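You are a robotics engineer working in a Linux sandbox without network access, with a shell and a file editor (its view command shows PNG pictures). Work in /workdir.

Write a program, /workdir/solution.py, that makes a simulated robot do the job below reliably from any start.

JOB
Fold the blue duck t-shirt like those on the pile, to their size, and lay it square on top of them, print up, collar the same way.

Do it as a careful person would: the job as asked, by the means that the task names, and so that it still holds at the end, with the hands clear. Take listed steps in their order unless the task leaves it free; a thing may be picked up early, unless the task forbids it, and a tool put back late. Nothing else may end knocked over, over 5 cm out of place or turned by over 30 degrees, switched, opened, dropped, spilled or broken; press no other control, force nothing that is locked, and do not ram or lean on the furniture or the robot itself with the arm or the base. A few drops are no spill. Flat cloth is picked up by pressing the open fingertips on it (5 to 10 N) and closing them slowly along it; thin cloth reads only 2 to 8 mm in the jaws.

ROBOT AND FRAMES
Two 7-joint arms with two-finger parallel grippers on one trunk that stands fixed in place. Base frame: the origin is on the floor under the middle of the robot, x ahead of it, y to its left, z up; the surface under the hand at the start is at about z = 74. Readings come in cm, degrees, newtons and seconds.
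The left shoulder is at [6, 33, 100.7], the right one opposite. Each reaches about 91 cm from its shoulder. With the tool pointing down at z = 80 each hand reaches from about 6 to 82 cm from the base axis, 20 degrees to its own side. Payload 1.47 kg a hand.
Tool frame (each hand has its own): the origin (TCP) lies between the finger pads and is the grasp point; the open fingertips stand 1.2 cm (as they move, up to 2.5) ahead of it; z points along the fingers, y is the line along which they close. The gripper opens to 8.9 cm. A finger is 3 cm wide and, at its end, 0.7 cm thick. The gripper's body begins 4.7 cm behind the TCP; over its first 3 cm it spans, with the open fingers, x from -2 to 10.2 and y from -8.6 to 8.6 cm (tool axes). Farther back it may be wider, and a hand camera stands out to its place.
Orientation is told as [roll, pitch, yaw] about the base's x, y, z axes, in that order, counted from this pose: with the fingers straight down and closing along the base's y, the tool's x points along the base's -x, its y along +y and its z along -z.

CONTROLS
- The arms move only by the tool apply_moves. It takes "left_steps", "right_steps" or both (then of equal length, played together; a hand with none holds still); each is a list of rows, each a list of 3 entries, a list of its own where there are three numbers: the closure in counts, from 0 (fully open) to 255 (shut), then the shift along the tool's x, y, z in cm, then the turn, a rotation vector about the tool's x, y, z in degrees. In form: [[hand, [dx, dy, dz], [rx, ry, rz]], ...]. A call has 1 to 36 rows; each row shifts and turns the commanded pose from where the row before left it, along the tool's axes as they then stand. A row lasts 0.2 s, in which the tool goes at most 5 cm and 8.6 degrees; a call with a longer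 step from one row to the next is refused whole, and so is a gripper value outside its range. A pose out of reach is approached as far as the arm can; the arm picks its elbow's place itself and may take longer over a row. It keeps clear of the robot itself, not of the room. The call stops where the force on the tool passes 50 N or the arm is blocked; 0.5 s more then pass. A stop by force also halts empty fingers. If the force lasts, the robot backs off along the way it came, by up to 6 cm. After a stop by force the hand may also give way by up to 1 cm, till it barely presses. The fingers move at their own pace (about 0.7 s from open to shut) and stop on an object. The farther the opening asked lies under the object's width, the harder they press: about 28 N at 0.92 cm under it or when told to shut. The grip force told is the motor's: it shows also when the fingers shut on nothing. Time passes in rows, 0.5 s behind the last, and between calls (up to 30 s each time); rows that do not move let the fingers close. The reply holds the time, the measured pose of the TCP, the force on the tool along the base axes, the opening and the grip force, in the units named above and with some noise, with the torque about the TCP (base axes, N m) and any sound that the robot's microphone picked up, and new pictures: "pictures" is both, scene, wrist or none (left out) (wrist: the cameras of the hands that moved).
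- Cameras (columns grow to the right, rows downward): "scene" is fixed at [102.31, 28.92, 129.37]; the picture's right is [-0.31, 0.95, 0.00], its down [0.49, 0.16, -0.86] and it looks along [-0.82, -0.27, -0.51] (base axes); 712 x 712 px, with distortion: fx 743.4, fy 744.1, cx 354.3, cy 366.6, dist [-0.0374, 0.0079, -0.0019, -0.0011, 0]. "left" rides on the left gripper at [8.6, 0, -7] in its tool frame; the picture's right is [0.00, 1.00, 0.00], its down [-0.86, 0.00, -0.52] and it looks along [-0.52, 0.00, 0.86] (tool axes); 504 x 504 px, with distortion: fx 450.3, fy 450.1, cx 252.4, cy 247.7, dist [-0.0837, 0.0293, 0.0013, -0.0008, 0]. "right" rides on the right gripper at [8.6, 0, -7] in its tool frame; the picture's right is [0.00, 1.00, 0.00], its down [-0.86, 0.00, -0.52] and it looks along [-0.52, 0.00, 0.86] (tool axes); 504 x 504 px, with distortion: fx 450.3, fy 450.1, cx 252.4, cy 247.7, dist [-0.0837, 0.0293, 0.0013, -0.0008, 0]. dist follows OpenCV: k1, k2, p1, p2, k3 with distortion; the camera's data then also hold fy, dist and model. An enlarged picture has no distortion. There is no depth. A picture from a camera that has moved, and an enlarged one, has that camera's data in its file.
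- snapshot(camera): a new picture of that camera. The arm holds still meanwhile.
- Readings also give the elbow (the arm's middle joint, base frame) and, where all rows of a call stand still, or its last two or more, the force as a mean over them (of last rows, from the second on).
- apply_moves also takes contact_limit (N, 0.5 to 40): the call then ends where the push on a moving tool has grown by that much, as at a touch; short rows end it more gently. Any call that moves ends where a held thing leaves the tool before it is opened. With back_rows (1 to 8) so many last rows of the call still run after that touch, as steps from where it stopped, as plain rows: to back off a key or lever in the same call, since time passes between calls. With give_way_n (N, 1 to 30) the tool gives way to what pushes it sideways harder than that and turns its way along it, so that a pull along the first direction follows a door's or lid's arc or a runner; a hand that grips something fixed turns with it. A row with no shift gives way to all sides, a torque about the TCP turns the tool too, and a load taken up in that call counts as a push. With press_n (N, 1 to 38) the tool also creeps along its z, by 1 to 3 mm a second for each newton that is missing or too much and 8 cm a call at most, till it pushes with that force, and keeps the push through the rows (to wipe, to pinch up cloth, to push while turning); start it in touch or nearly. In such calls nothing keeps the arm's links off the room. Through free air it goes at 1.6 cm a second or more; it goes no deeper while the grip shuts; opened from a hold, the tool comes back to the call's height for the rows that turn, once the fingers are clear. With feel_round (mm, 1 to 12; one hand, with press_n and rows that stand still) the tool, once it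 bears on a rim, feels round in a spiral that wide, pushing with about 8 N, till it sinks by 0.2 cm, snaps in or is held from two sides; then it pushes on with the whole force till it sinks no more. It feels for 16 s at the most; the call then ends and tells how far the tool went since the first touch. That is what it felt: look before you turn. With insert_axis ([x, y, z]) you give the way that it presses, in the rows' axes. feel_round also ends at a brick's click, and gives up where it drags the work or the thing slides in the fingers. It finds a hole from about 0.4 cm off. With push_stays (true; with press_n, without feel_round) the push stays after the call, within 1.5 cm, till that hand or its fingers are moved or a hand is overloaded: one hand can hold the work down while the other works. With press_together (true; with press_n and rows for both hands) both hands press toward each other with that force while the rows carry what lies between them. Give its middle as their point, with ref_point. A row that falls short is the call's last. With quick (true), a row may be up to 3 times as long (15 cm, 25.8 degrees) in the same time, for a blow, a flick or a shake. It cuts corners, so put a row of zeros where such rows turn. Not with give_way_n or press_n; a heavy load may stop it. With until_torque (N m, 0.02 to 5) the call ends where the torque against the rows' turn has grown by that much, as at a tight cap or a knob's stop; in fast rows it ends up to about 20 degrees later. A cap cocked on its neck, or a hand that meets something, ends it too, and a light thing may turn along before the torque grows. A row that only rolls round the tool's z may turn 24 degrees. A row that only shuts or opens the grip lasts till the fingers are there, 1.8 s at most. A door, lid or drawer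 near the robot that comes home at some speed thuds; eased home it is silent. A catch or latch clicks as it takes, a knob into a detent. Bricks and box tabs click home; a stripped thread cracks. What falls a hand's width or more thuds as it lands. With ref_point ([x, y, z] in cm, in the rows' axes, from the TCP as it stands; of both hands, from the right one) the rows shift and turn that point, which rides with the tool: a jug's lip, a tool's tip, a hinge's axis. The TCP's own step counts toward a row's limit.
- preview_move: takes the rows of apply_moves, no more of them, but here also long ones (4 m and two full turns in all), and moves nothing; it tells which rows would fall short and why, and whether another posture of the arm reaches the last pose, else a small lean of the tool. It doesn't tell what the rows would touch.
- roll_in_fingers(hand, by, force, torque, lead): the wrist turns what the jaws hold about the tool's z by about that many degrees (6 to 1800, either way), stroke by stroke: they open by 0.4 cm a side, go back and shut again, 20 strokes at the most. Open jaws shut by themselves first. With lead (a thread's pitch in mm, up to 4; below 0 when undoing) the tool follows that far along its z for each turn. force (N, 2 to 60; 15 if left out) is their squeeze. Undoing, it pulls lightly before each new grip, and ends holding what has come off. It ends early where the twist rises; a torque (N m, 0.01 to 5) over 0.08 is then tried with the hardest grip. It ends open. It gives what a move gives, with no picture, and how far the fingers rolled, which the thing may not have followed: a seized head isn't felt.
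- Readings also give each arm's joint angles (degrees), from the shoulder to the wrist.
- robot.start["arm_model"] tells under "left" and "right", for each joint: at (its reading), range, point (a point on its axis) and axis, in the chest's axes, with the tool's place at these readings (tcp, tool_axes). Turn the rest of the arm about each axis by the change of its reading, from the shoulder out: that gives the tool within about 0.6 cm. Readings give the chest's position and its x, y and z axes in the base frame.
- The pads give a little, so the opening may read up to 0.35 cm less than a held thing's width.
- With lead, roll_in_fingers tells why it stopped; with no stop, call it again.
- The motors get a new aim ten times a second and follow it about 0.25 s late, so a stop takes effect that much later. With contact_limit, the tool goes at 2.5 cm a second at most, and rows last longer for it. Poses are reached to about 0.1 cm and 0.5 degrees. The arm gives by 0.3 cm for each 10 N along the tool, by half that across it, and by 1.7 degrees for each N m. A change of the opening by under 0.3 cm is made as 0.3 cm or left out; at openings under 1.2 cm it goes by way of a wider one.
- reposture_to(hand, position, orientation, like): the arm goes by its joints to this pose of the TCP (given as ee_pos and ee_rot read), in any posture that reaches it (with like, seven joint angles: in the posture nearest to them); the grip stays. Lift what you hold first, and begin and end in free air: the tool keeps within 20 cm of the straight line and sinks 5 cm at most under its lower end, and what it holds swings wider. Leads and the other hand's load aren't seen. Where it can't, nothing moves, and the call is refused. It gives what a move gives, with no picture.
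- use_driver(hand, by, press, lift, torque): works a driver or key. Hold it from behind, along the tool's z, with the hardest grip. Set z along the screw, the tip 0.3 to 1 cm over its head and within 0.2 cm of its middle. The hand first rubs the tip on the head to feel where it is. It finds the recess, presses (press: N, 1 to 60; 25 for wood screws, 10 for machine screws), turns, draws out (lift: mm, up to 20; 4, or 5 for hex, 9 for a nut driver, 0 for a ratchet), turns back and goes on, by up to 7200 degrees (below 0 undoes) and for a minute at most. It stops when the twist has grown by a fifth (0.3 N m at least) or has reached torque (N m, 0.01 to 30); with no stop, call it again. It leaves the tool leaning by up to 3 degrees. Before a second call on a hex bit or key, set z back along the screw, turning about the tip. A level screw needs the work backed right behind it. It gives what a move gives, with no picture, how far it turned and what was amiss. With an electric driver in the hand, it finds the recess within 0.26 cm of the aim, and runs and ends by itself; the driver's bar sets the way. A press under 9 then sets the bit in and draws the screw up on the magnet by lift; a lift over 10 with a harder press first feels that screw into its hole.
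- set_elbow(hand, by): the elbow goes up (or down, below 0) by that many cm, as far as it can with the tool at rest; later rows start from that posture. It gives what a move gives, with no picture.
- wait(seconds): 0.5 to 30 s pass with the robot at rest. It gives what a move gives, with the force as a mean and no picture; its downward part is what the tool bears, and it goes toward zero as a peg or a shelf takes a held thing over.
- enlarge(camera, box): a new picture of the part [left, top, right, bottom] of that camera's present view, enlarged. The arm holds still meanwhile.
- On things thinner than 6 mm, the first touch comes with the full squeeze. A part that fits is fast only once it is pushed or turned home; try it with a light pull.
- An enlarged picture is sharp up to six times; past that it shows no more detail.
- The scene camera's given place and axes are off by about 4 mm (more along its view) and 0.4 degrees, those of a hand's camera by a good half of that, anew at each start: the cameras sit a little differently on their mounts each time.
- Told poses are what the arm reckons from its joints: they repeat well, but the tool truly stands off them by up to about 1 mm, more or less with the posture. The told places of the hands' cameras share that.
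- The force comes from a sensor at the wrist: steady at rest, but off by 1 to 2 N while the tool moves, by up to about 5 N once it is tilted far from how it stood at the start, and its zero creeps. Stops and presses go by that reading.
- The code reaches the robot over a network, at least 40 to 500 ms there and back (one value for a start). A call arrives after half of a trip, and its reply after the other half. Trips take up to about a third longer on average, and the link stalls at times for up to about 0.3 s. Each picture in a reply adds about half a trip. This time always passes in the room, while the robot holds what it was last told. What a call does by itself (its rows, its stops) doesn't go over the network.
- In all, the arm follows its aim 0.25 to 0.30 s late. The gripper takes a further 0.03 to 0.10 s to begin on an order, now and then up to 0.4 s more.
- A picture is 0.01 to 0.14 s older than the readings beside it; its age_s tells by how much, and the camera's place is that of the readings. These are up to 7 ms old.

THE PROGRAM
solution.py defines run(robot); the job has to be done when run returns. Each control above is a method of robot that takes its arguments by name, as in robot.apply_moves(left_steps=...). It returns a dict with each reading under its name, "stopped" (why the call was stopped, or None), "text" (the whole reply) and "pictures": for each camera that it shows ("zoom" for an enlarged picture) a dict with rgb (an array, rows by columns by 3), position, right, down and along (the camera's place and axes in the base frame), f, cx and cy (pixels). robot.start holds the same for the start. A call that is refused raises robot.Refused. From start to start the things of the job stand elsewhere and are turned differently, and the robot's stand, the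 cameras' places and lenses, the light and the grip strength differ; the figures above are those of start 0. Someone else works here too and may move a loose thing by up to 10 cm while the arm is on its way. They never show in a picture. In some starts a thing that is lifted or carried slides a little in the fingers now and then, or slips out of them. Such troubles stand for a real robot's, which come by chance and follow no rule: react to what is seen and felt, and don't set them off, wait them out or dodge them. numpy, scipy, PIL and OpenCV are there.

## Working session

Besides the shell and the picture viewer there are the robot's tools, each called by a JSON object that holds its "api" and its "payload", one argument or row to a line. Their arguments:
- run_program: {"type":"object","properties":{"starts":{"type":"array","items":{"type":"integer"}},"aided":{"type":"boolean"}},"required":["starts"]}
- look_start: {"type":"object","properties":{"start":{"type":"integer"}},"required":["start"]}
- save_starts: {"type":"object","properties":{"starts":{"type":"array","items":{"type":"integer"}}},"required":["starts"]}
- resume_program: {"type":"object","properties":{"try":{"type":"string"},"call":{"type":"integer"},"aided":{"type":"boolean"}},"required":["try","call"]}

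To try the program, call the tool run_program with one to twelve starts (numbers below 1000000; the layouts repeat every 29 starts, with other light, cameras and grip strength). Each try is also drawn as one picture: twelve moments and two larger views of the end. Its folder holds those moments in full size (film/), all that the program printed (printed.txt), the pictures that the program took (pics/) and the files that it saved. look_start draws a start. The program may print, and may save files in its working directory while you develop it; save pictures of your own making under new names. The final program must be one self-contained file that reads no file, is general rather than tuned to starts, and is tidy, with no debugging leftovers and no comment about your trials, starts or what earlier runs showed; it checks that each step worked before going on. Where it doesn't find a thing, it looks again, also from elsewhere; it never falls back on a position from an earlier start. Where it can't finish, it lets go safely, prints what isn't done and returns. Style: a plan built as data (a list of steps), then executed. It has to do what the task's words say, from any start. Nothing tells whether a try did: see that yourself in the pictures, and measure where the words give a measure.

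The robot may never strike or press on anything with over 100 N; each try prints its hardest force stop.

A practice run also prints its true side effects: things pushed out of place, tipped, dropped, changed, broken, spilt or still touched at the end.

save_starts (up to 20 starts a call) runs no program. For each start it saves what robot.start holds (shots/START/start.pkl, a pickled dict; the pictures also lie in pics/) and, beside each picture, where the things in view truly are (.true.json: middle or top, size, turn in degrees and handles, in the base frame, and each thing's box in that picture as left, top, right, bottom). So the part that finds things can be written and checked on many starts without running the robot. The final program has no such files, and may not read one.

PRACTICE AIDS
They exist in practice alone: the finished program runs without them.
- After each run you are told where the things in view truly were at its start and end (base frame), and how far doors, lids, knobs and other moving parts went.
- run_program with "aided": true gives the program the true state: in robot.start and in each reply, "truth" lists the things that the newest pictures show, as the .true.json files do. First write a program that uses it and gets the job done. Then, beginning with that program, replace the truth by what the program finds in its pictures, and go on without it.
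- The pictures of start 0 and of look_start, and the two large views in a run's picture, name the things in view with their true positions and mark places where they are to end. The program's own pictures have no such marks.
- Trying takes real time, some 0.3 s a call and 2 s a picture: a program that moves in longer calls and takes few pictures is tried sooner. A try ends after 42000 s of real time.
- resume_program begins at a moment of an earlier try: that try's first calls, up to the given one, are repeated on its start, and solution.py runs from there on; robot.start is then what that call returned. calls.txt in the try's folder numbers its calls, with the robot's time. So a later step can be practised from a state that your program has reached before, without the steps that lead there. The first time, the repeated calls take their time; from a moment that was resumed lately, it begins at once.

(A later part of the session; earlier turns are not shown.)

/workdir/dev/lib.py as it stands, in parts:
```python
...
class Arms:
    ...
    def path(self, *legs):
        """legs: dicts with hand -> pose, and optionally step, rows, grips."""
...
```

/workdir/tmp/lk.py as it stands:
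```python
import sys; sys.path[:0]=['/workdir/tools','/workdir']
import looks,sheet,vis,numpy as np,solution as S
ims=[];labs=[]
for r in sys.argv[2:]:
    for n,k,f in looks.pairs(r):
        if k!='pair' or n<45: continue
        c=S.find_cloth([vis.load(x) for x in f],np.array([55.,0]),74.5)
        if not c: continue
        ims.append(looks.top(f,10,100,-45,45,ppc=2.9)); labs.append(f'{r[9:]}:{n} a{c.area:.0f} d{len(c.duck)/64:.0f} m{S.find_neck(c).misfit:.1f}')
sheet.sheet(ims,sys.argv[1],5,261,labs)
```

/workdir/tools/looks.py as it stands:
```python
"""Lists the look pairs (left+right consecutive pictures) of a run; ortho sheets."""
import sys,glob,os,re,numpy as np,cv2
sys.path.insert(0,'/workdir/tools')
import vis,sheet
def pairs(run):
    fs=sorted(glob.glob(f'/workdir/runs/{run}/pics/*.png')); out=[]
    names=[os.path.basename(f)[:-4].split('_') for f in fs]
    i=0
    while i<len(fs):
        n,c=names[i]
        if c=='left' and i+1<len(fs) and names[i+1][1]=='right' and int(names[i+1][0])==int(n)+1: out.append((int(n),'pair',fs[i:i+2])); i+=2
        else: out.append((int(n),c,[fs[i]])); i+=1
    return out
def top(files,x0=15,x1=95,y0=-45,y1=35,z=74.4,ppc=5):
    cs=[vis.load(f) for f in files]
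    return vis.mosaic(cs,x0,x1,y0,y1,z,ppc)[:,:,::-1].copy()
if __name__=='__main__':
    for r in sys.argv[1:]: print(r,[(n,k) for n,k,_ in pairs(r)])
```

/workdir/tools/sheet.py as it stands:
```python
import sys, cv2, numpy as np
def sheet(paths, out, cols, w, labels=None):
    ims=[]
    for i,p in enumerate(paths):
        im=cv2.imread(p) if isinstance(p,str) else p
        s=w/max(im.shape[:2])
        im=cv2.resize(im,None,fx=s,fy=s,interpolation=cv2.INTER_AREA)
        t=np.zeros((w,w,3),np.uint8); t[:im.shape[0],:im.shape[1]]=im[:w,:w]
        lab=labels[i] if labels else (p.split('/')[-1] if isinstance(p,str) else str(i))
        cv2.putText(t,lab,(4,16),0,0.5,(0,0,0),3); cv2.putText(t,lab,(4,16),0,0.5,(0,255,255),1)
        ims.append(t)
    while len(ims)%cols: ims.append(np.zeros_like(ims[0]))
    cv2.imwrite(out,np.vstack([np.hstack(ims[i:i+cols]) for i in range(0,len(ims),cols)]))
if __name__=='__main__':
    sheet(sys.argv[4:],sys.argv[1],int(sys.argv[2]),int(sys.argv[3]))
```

{"api": "run_program", "payload": {
  "starts": [436,437,438,440,441,444,448,452,453,455,463,477]
}}

```text
start 436: the program ran to its end; ended at 261 s after 112 calls; force stops 0; side effects: none; picture: runs/031_start436/film.png
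truly, at the start (base frame, cm): blue duck t-shirt middle [56.1, -3.5, 77.5], its own corners (two of the hem, then the upper outer ends) [[60.1, -5.2, 74.6], [54.3, -5.8, 74.5], [48.8, -9.0, 74.5], [59.7, 1.4, 74.5]], the middle of its top edge [50.2, -3.7, 76.6], 20% lying open; washing tray middle [56.3, -4.6, 77.2], turned -73.0 degrees
truly, at the end (base frame, cm): blue duck t-shirt middle [53.5, -83.1, 79.9], its own corners (two of the hem, then the upper outer ends) [[61.2, -82.7, 79.4], [63.0, -85.3, 79.2], [58.5, -78.0, 81.7], [57.7, -82.3, 80.3]], the middle of its top edge [63.5, -82.4, 78.5], 25% lying open; folded green t-shirt middle [54.1, -83.5, 77.1], turned -89.0 degrees; folded red t-shirt middle [54.0, -84.3, 75.0], turned -91.0 degrees

start 437: the program ran to its end; ended at 391 s after 147 calls; force stops 0; side effects: none; picture: runs/031_start437/film.png
truly, at the start (base frame, cm): blue duck t-shirt middle [66.5, -5.9, 77.5], its own corners (two of the hem, then the upper outer ends) [[68.8, -9.5, 74.6], [63.7, -6.6, 74.5], [57.3, -6.1, 74.5], [72.3, -3.9, 74.5]], the middle of its top edge [61.6, -2.6, 76.6], 20% lying open; washing tray middle [66.1, -6.8, 77.2], turned -109.0 degrees
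truly, at the end (base frame, cm): blue duck t-shirt middle [63.8, -83.2, 79.7], its own corners (two of the hem, then the upper outer ends) [[72.0, -81.8, 79.2], [72.8, -86.2, 79.6], [69.2, -79.8, 80.7], [71.2, -82.0, 79.8]], the middle of its top edge [74.9, -84.1, 78.3], 28% lying open; folded green t-shirt middle [64.1, -83.5, 77.1], turned -89.0 degrees; folded red t-shirt middle [64.0, -84.4, 75.0], turned -91.0 degrees
lay it flat, print up: the result does not look right
lay it flat, print up: the result does not look right

start 438: the program ran to its end; ended at 272 s after 113 calls; force stops 0; side effects: none; picture: runs/031_start438/film.png
truly, at the start (base frame, cm): blue duck t-shirt middle [50.7, -21.6, 77.5], its own corners (two of the hem, then the upper outer ends) [[54.9, -22.8, 74.6], [49.1, -24.1, 74.5], [44.0, -27.9, 74.5], [53.7, -16.3, 74.5]], the middle of its top edge [44.9, -22.4, 76.6], 20% lying open; washing tray middle [51.0, -22.6, 77.2], turned -67.0 degrees
truly, at the end (base frame, cm): blue duck t-shirt middle [48.1, -98.6, 79.9], its own corners (two of the hem, then the upper outer ends) [[58.1, -95.2, 79.6], [55.7, -100.9, 79.7], [53.4, -94.8, 80.6], [53.1, -103.8, 81.3]], the middle of its top edge [58.0, -99.3, 78.4], 25% lying open; folded green t-shirt middle [49.1, -98.5, 77.1], turned -89.0 degrees; folded red t-shirt middle [49.0, -99.3, 75.0], turned -91.0 degrees

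start 440: the program ran to its end; ended at 373 s after 137 calls; force stops 0; side effects: none; picture: runs/031_start440/film.png
truly, at the start (base frame, cm): blue duck t-shirt middle [57.2, -12.1, 77.5], its own corners (two of the hem, then the upper outer ends) [[60.7, -14.6, 74.6], [54.8, -13.9, 74.5], [48.8, -15.9, 74.5], [61.7, -8.1, 74.5]], the middle of its top edge [51.4, -11.0, 76.6], 20% lying open; washing tray middle [57.1, -13.2, 77.2], turned -86.0 degrees
truly, at the end (base frame, cm): blue duck t-shirt middle [57.9, -98.9, 79.9], its own corners (two of the hem, then the upper outer ends) [[68.7, -97.5, 78.5], [64.4, -101.3, 79.1], [64.4, -95.7, 80.4], [62.7, -104.7, 79.3]], the middle of its top edge [68.5, -98.6, 78.9], 25% lying open; folded green t-shirt middle [59.1, -98.5, 77.1], turned -89.0 degrees; folded red t-shirt middle [59.0, -99.4, 75.0], turned -91.0 degrees
shake the shirt out: the result does not look right

start 441: the program ran to its end; ended at 463 s after 180 calls; force stops 0; side effects: none; picture: runs/031_start441/film.png
truly, at the start (base frame, cm): blue duck t-shirt middle [58.8, -15.1, 77.5], its own corners (two of the hem, then the upper outer ends) [[62.9, -16.6, 74.6], [57.0, -17.5, 74.5], [51.7, -21.0, 74.5], [62.0, -10.0, 74.5]], the middle of its top edge [52.9, -15.6, 76.6], 20% lying open; washing tray middle [59.0, -16.2, 77.2], turned -70.0 degrees
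truly, at the end (base frame, cm): blue duck t-shirt middle [52.5, -93.0, 79.5], its own corners (two of the hem, then the upper outer ends) [[62.5, -89.1, 78.7], [62.5, -93.6, 78.8], [56.6, -86.9, 79.3], [57.3, -98.4, 80.2]], the middle of its top edge [63.2, -93.0, 78.9], 24% lying open; folded green t-shirt middle [54.1, -93.5, 77.1], turned -89.0 degrees; folded red t-shirt middle [54.0, -94.3, 75.0], turned -91.0 degrees
shake the shirt out: the result does not look right
shake the shirt out: the result does not look right
lay it flat, print up: the result does not look right

start 444: the program ran to its end; ended at 314 s after 131 calls; force stops 0; side effects: none; picture: runs/031_start444/film.png
truly, at the start (base frame, cm): blue duck t-shirt middle [59.4, 4.2, 77.5], its own corners (two of the hem, then the upper outer ends) [[63.6, 3.1, 74.6], [57.9, 1.7, 74.5], [52.8, -2.2, 74.5], [62.3, 9.6, 74.5]], the middle of its top edge [53.6, 3.3, 76.6], 20% lying open; washing tray middle [59.7, 3.2, 77.2], turned -66.0 degrees
truly, at the end (base frame, cm): blue duck t-shirt middle [53.5, -78.3, 79.8], its own corners (two of the hem, then the upper outer ends) [[61.1, -77.2, 79.5], [63.4, -79.3, 78.8], [57.3, -75.6, 79.8], [59.4, -82.9, 80.9]], the middle of its top edge [63.7, -79.1, 79.6], 24% lying open; folded green t-shirt middle [54.1, -78.5, 77.1], turned -89.0 degrees; folded red t-shirt middle [54.0, -79.3, 75.0], turned -91.0 degrees
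shake the shirt out: the result does not look right

start 448: the program ran to its end; ended at 321 s after 131 calls; force stops 0; side effects: none; picture: runs/031_start448/film.png
truly, at the start (base frame, cm): blue duck t-shirt middle [61.3, -0.9, 77.5], its own corners (two of the hem, then the upper outer ends) [[64.6, -3.7, 74.6], [58.8, -2.5, 74.5], [52.6, -3.9, 74.5], [66.1, 2.8, 74.5]], the middle of its top edge [55.6, 0.7, 76.6], 20% lying open; washing tray middle [61.1, -1.9, 77.2], turned -91.0 degrees
truly, at the end (base frame, cm): blue duck t-shirt middle [63.4, -83.0, 80.0], its own corners (two of the hem, then the upper outer ends) [[72.0, -81.0, 79.5], [73.2, -81.7, 79.5], [67.6, -77.9, 79.8], [68.6, -86.9, 80.9]], the middle of its top edge [73.6, -85.0, 79.7], 24% lying open; folded green t-shirt middle [64.1, -83.5, 77.1], turned -89.0 degrees; folded red t-shirt middle [64.0, -84.4, 75.0], turned -91.0 degrees
shake the shirt out: the result does not look right

start 452: the program ran to its end; ended at 302 s after 117 calls; force stops 0; side effects: none; picture: runs/031_start452/film.png
truly, at the start (base frame, cm): blue duck t-shirt middle [48.8, 12.8, 77.5], its own corners (two of the hem, then the upper outer ends) [[52.9, 11.4, 74.6], [47.1, 10.4, 74.5], [41.8, 6.8, 74.5], [52.0, 17.9, 74.5]], the middle of its top edge [43.0, 12.2, 76.6], 20% lying open; washing tray middle [49.1, 11.7, 77.2], turned -70.0 degrees
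truly, at the end (base frame, cm): blue duck t-shirt middle [43.2, -73.5, 79.7], its own corners (two of the hem, then the upper outer ends) [[50.0, -71.8, 78.6], [49.6, -74.8, 78.7], [50.1, -68.8, 80.9], [49.3, -77.8, 79.9]], the middle of its top edge [54.2, -73.1, 78.4], 27% lying open; folded green t-shirt middle [44.1, -73.5, 77.1], turned -89.0 degrees; folded red t-shirt middle [44.0, -74.3, 75.0], turned -91.0 degrees

start 453: the program ran to its end; ended at 571 s after 240 calls; force stops 0; side effects: none; picture: runs/031_start453/film.png
truly, at the start (base frame, cm): blue duck t-shirt middle [57.2, 12.4, 77.5], its own corners (two of the hem, then the upper outer ends) [[60.3, 9.3, 74.6], [54.6, 11.0, 74.5], [48.3, 10.0, 74.5], [62.3, 15.6, 74.5]], the middle of its top edge [51.7, 14.4, 76.6], 20% lying open; washing tray middle [57.0, 11.3, 77.2], turned -95.0 degrees
truly, at the end (base frame, cm): blue duck t-shirt middle [58.4, -72.9, 79.8], its own corners (two of the hem, then the upper outer ends) [[67.0, -68.5, 80.6], [68.3, -74.8, 79.3], [62.1, -70.9, 80.4], [63.2, -78.0, 81.3]], the middle of its top edge [68.8, -73.7, 79.5], 25% lying open; folded green t-shirt middle [59.1, -73.5, 77.1], turned -89.0 degrees; folded red t-shirt middle [59.0, -74.4, 75.0], turned -91.0 degrees
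shake the shirt out: the result does not look right
shake the shirt out: the result does not look right
shake the shirt out: the result does not look right
lay it flat, print up: the fingers hold nothing
lay it flat, print up: the result does not look right
lay it flat, print up: the result does not look right
lay it flat, print up: the result does not look right
lay it flat, print up: the result does not look right
lay it flat, print up: the result does not look right

start 455: the program ran to its end; ended at 282 s after 125 calls; force stops 0; side effects: none; picture: runs/031_start455/film.png
truly, at the start (base frame, cm): blue duck t-shirt middle [44.3, 17.8, 77.5], its own corners (two of the hem, then the upper outer ends) [[48.1, 15.6, 74.6], [42.2, 15.7, 74.5], [36.3, 13.3, 74.5], [48.5, 22.2, 74.5]], the middle of its top edge [38.5, 18.4, 76.6], 20% lying open; washing tray middle [44.4, 16.7, 77.2], turned -81.0 degrees
truly, at the end (base frame, cm): blue duck t-shirt middle [43.0, -63.8, 79.9], its own corners (two of the hem, then the upper outer ends) [[50.3, -60.6, 78.5], [48.9, -64.4, 78.8], [48.6, -58.1, 80.6], [48.1, -67.5, 79.5]], the middle of its top edge [54.5, -63.2, 78.3], 26% lying open; folded red t-shirt middle [44.0, -64.3, 75.0], turned -91.0 degrees

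start 463: the program ran to its end; ended at 345 s after 151 calls; force stops 0; side effects: none; picture: runs/031_start463/film.png
truly, at the start (base frame, cm): blue duck t-shirt middle [47.5, 18.7, 77.5], its own corners (two of the hem, then the upper outer ends) [[51.5, 17.1, 74.6], [45.7, 16.3, 74.5], [40.2, 13.0, 74.5], [50.9, 23.7, 74.5]], the middle of its top edge [41.6, 18.4, 76.6], 20% lying open; washing tray middle [47.7, 17.6, 77.2], turned -72.0 degrees
truly, at the end (base frame, cm): blue duck t-shirt middle [42.4, -63.5, 79.6], its own corners (two of the hem, then the upper outer ends) [[51.8, -61.6, 79.2], [49.1, -68.1, 79.9], [46.1, -57.6, 80.4], [46.6, -68.7, 79.7]], the middle of its top edge [53.6, -62.9, 78.3], 26% lying open; folded green t-shirt middle [44.1, -63.5, 77.1], turned -89.0 degrees; folded red t-shirt middle [44.0, -64.3, 75.0], turned -91.0 degrees
lay it flat, print up: stopped in row 17 (left hand): the arm was blocked (arm near the other arm); the commanded pose is now the measured one
lay it flat, print up: the result does not look right
lay it flat, print up: stopped in row 17 (left hand): the arm was blocked (arm near the other arm); the commanded pose is now the measured one
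lay it flat, print up: the result does not look right
lay it flat, print up: stopped in row 17 (left hand): the arm was blocked (arm near the other arm); the commanded pose is now the measured one
lay it flat, print up: the result does not look right

start 477: the program ran to its end; ended at 433 s after 165 calls; force stops 0; side effects: none; picture: runs/031_start477/film.png
truly, at the start (base frame, cm): blue duck t-shirt middle [61.3, -0.9, 77.5], its own corners (two of the hem, then the upper outer ends) [[64.6, -3.7, 74.6], [58.8, -2.5, 74.5], [52.6, -3.9, 74.5], [66.1, 2.8, 74.5]], the middle of its top edge [55.6, 0.7, 76.6], 20% lying open; washing tray middle [61.1, -1.9, 77.2], turned -91.0 degrees
truly, at the end (base frame, cm): blue duck t-shirt middle [63.6, -83.7, 79.7], its own corners (two of the hem, then the upper outer ends) [[71.3, -84.4, 78.9], [73.3, -84.2, 79.2], [67.7, -82.5, 79.4], [69.1, -89.6, 79.9]], the middle of its top edge [74.2, -85.2, 78.8], 25% lying open; folded green t-shirt middle [64.1, -83.5, 77.1], turned -89.0 degrees; folded red t-shirt middle [64.0, -84.3, 75.0], turned -91.0 degrees
shake the shirt out: the result does not look right
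shake the shirt out: the result does not look right
lay it flat, print up: the result does not look right
```

```bash
cd /workdir && python tools/verify.py tmp/v.png $(ls runs | grep ^031_) 2>&1 | tail -14; python tmp/lk.py tmp/a.png 031_start463 031_start453 031_start437 031_start477; cmp solution.py runs/031_start436/solution.py && echo same
```

```text
 436 looks 2 pile 21.8x17.8 shirt 22.3x17.4 turn  -1.6 corner miss 0.7 over pile 0.6 bulge 0.3 fill 0.95 duck 83 at [-3.3 -1. ] green duck [-3.9 -0.1]
 437 looks 2 pile 21.3x17.5 shirt 22.0x18.4 turn  -1.0 corner miss 1.1 over pile 1.6 bulge 1.2 fill 0.95 duck 84 at [-3.5 -1.7] green duck [-3.7 -0.1]
 438 looks 2 pile 21.3x17.3 shirt 21.6x17.1 turn  -2.3 corner miss 0.9 over pile 0.9 bulge 0.7 fill 0.95 duck 87 at [-3.1 -0.8] green duck [-3.7 -0.2]
 440 looks 2 pile 21.4x17.5 shirt 21.8x17.1 turn  -4.0 corner miss 1.5 over pile 1.1 bulge 1.0 fill 0.94 duck 88 at [-3.3  0.5] green duck [-3.7 -0.2]
 441 looks 2 pile 21.3x17.5 shirt 21.9x16.5 turn   1.0 corner miss 1.2 over pile 1.4 bulge 0.7 fill 0.96 duck 81 at [-3.7 -1.4] green duck [-3.7 -0.2]
 444 looks 2 pile 21.3x17.4 shirt 21.2x16.7 turn   2.0 corner miss 0.9 over pile 0.8 bulge 0.6 fill 0.97 duck 83 at [-3.4 -0.5] green duck [-3.8 -0.1]
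 448 looks 2 pile 21.5x17.6 shirt 21.8x16.3 turn  -2.3 corner miss 1.4 over pile 0.6 bulge 1.2 fill 0.96 duck 75 at [-4.2 -2.3] green duck [-3.8 -0.2]
 452 looks 2 pile 21.2x17.4 shirt 23.0x17.1 turn  -3.3 corner miss 1.6 over pile 1.6 bulge 0.5 fill 0.95 duck 81 at [-2.6 -0.3] green duck [-3.8 -0.1]
 453 looks 2 pile 21.2x17.4 shirt 21.7x17.3 turn  -0.3 corner miss 0.5 over pile 0.8 bulge 0.8 fill 0.95 duck 84 at [-4.5  0.2] green duck [-3.8 -0.2]
 455 looks 2 pile 21.1x17.4 shirt 22.0x17.0 turn  -0.2 corner miss 0.7 over pile 0.7 bulge 0.3 fill 0.95 duck 87 at [-2.6 -0.1] green duck [-3.7 -0.1]
 463 looks 2 pile 21.2x17.4 shirt 22.0x17.4 turn  -2.0 corner miss 1.1 over pile 1.3 bulge 1.1 fill 0.95 duck 85 at [-3.7  0.9] green duck [-3.8 -0.2]
 477 looks 2 pile 21.4x17.6 shirt 22.4x16.8 turn  -3.8 corner miss 1.6 over pile 1.2 bulge 0.6 fill 0.96 duck 84 at [-4.1 -0.5] green duck [-3.7 -0.2]
same
```

View /workdir/tmp/v.png

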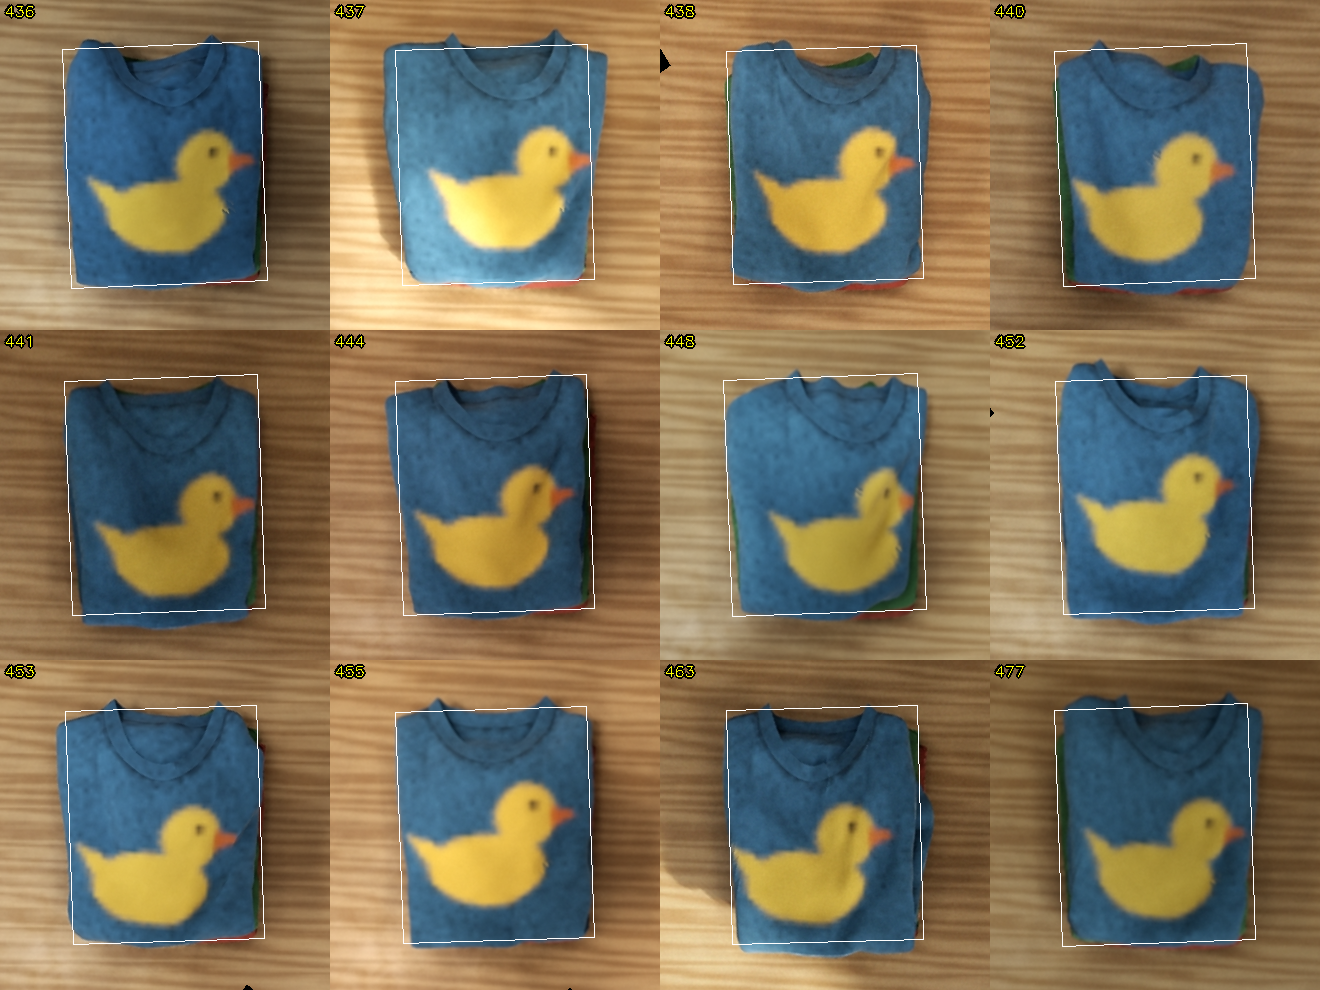

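View /workdir/tmp/a.png

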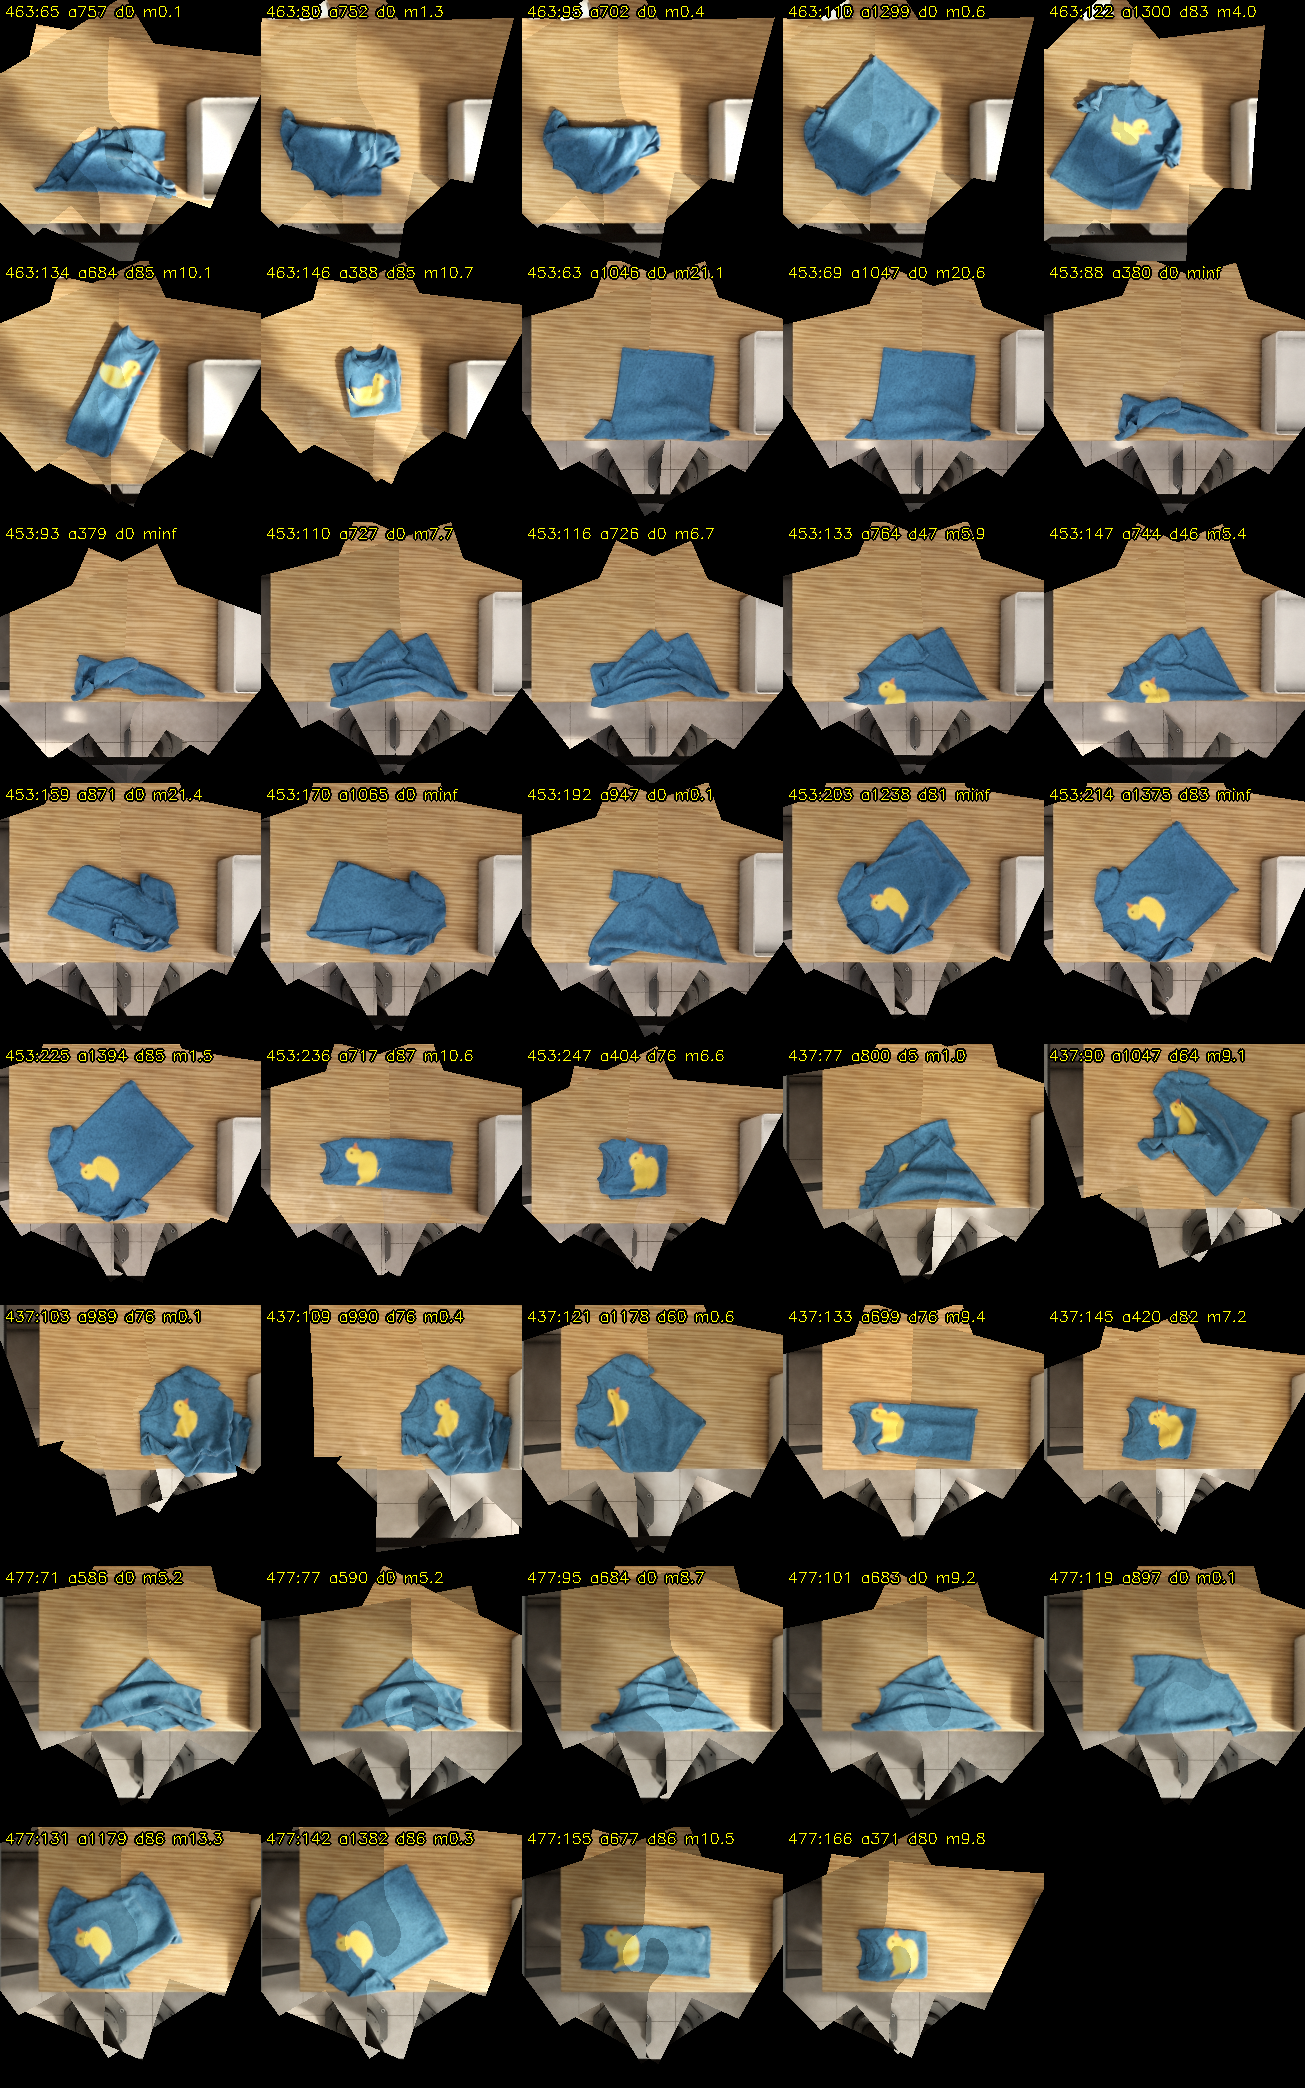

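```bash
cd /workdir && python tmp/why.py 031_start463 65,80,95 spread | cut -c1-150; cat tools/verify.py | sed -n 8,40p; ls runs/031_start463/pics | grep png | tail -8 | tr '\n' ' '; python - <<'EOF'
import cv2,glob,sys; sys.path[:0]=['/workdir/tools']
import sheet,os
fs=sorted(glob.glob('/workdir/runs/031_start463/pics/*_right.png'))
fs=[f for f in fs if int(os.path.basename(f)[:3])>=134]
sheet.sheet([cv2.imread(f) for f in fs],'/workdir/tmp/a.png',3,504,[os.path.basename(f) for f in fs])
EOF
```

```text
031_start463 65 front 22.6 left 47.8 options 576 neck [52.9 15.2] 28
  #15 cost 3.8 strain 1.4 [1, -71.9, 180, [42.6, 25.3], [1, 0]] {'gap': 1.4}
  #8 cost 3.4 strain 2.6 [1, -71.9, 180, [42.6, 29.3], [1, 0]] {'gap': 2.6}
  #43 cost 4.8 strain 1.4 [1, -71.9, 180, [42.6, 21.3], [1, 0]] {'gap': 1.4}
  #306 cost 13.5 strain 1.3 [1, 33.1, 180, [34.6, -2.7], [0, 1]] {'gap': 1.3}
031_start463 80 front 22.6 left 47.8 options 576 neck [38.3 30. ] -222
  #0 cost 2.3 strain 2.5 [-1, -0.7, 0, [42.6, 29.3], [0, 0]] {'gap': 2.5}
  #2 cost 2.8 strain 2.5 [-1, -0.7, 0, [42.6, 25.3], [0, 0]] {'gap': 2.5}
  #4 cost 3.1 strain 2.9 [-1, -15.7, 0, [42.6, 25.3], [0, 0]] {'gap': 2.9}
  #114 cost 7.1 strain 2.5 [-1, 14.3, 0, [42.6, 29.3], [0, 0]] {'gap': 2.5}
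031_start463 95 front 22.6 left 47.8 options 576 neck [38.7 30. ] -221
  #2 cost 2.8 strain 0.7 [-1, -2.2, 0, [42.6, 25.3], [0, 0]] {}
  #16 cost 3.8 strain 0.7 [-1, -2.2, 0, [42.6, 21.3], [0, 0]] {}
  #17 cost 3.8 strain 0.7 [-1, -17.2, 0, [46.6, 25.3], [0, 0]] {}
  #16 cost 3.8 strain 0.7 [-1, -2.2, 0, [42.6, 21.3], [0, 0]] {}
    P=looks.pairs(run); R=[(n,f[0]) for n,k,f in P if k=='right' and n>0]
    G=[];B=[]
    for n,f in R:
        c=vis.load(f)
        if c['along'][2]>-0.3: continue
        at=hit(c,78)
        if at[1]>-55: continue
        g=S.find_cloth([c],at,78,'green',20); b=S.find_cloth([c],at,79.4,'blue',20)
        if g and g.area>300: G.append((n,f,c,g))
        elif b and 300<b.area<480 and G and S.norm(b.middle-G[-1][3].middle)<9: B.append((n,f,c,b))
    pics=[g[2] for g in G[-2:]]; near=G[-1][3].middle
    z=S.find_height(pics,near,78,'green'); top=S.find_cloth(pics,near,z,'green')
    pile=S.find_box(top,S.heading(top.middle-top.duck.mean(0)))
    n,f,c,_=B[-1]; sh=S.find_cloth([c],pile.middle,z+.45+1.2); box=S.find_box(sh,pile.heading)
    miss=(corners(box)-corners(pile))@S.frame(pile.heading).T
    o=(sh.outline-pile.middle)@S.frame(pile.heading).T; over=(abs(o)-[pile.length/2,pile.width/2]).max()
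    d=S.frame(pile.heading)@(sh.duck.mean(0)-box.middle); dg=S.frame(pile.heading)@(top.duck.mean(0)-pile.middle)
    print(f'{run[9:]:>4} looks {len(B)} pile {pile.length:.1f}x{pile.width:.1f} shirt {box.length:.1f}x{box.width:.1f} turn {S.wrap(box.heading-pile.heading):5.1f} corner miss {abs(miss).max():.1f} over pile {over:.1f} bulge {box.bulge:.1f} fill {box.fill:.2f} duck {len(sh.duck)/64:.0f} at {np.round(d,1)} green duck {np.round(dg,1)}')
    return f,pile,z,G[-1][1]
if __name__=='__main__':
    ims=[];labs=[]
    for r in sys.argv[2:]:
        f,pile,z,g=measure(r); x,y=pile.middle; k=11
        im=looks.top([f],x-15,x+15,y-15,y+15,z=z+1.65,ppc=k); c=corners(pile)-pile.middle
        cv2.polylines(im,[np.int32(np.stack([(15-c[:,1])*k,(15-c[:,0])*k],1))],True,(255,255,255),1)
        ims.append(im); labs.append(r[9:])
    sheet.sheet(ims,sys.argv[1],4,330,labs)
152_right.png 154_right.png 164_right.png 168_left.png 169_right.png 180_left.png 181_right.png 186_right.png 
```

View /workdir/tmp/a.png

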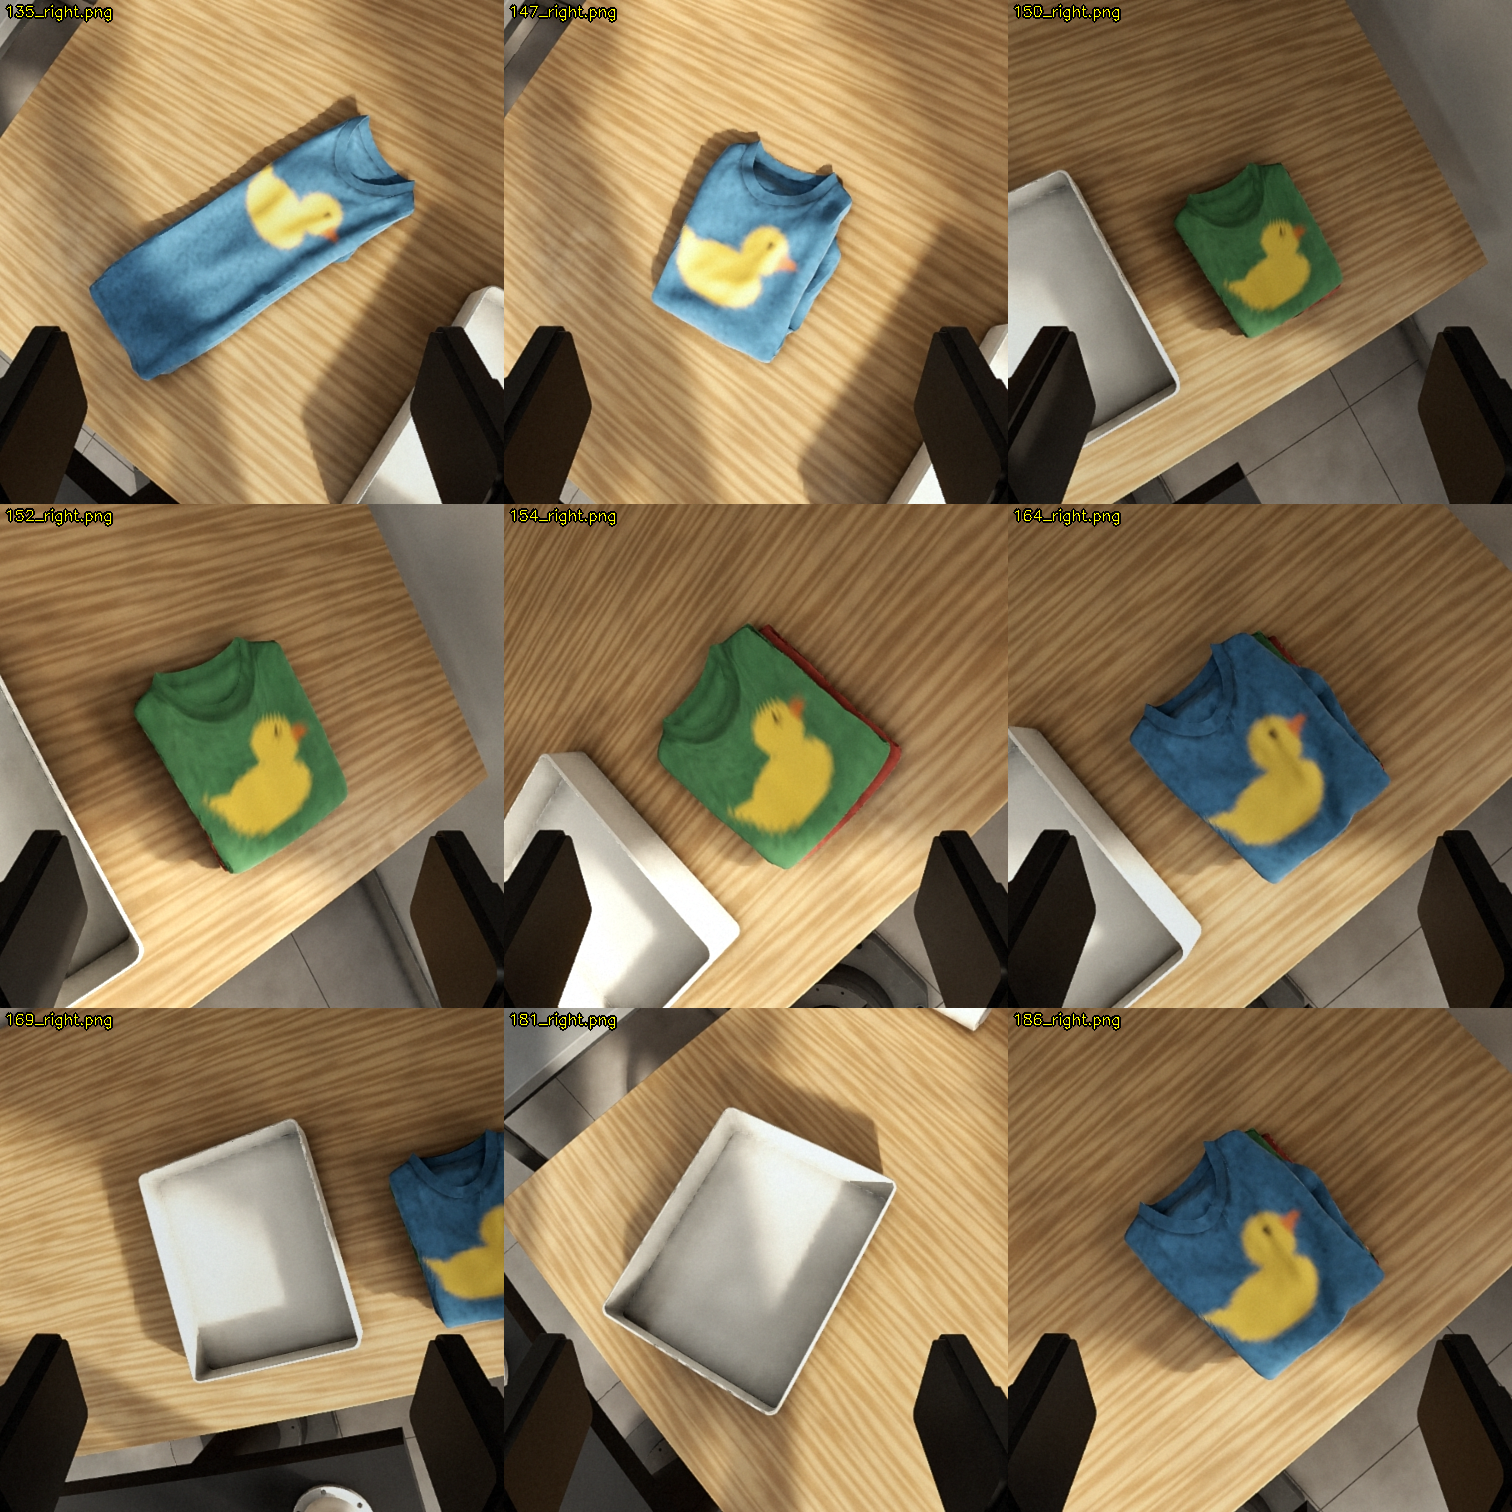

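```bash
cd /workdir && cmp solution.py dev_b8/solution.py && wc -l solution.py && ls && ls runs | tail -15
```

```text
1437 solution.py
dev
dev_b1
dev_b2
dev_b3
dev_b4
dev_b5
dev_b6
dev_b7
dev_b8
keep
pics
runs
shots
solution.py
start0
tmp
tools
028_start431
029_start419
030_start419
031_start436
031_start437
031_start438
031_start440
031_start441
031_start444
031_start448
031_start452
031_start453
031_start455
031_start463
031_start477
```

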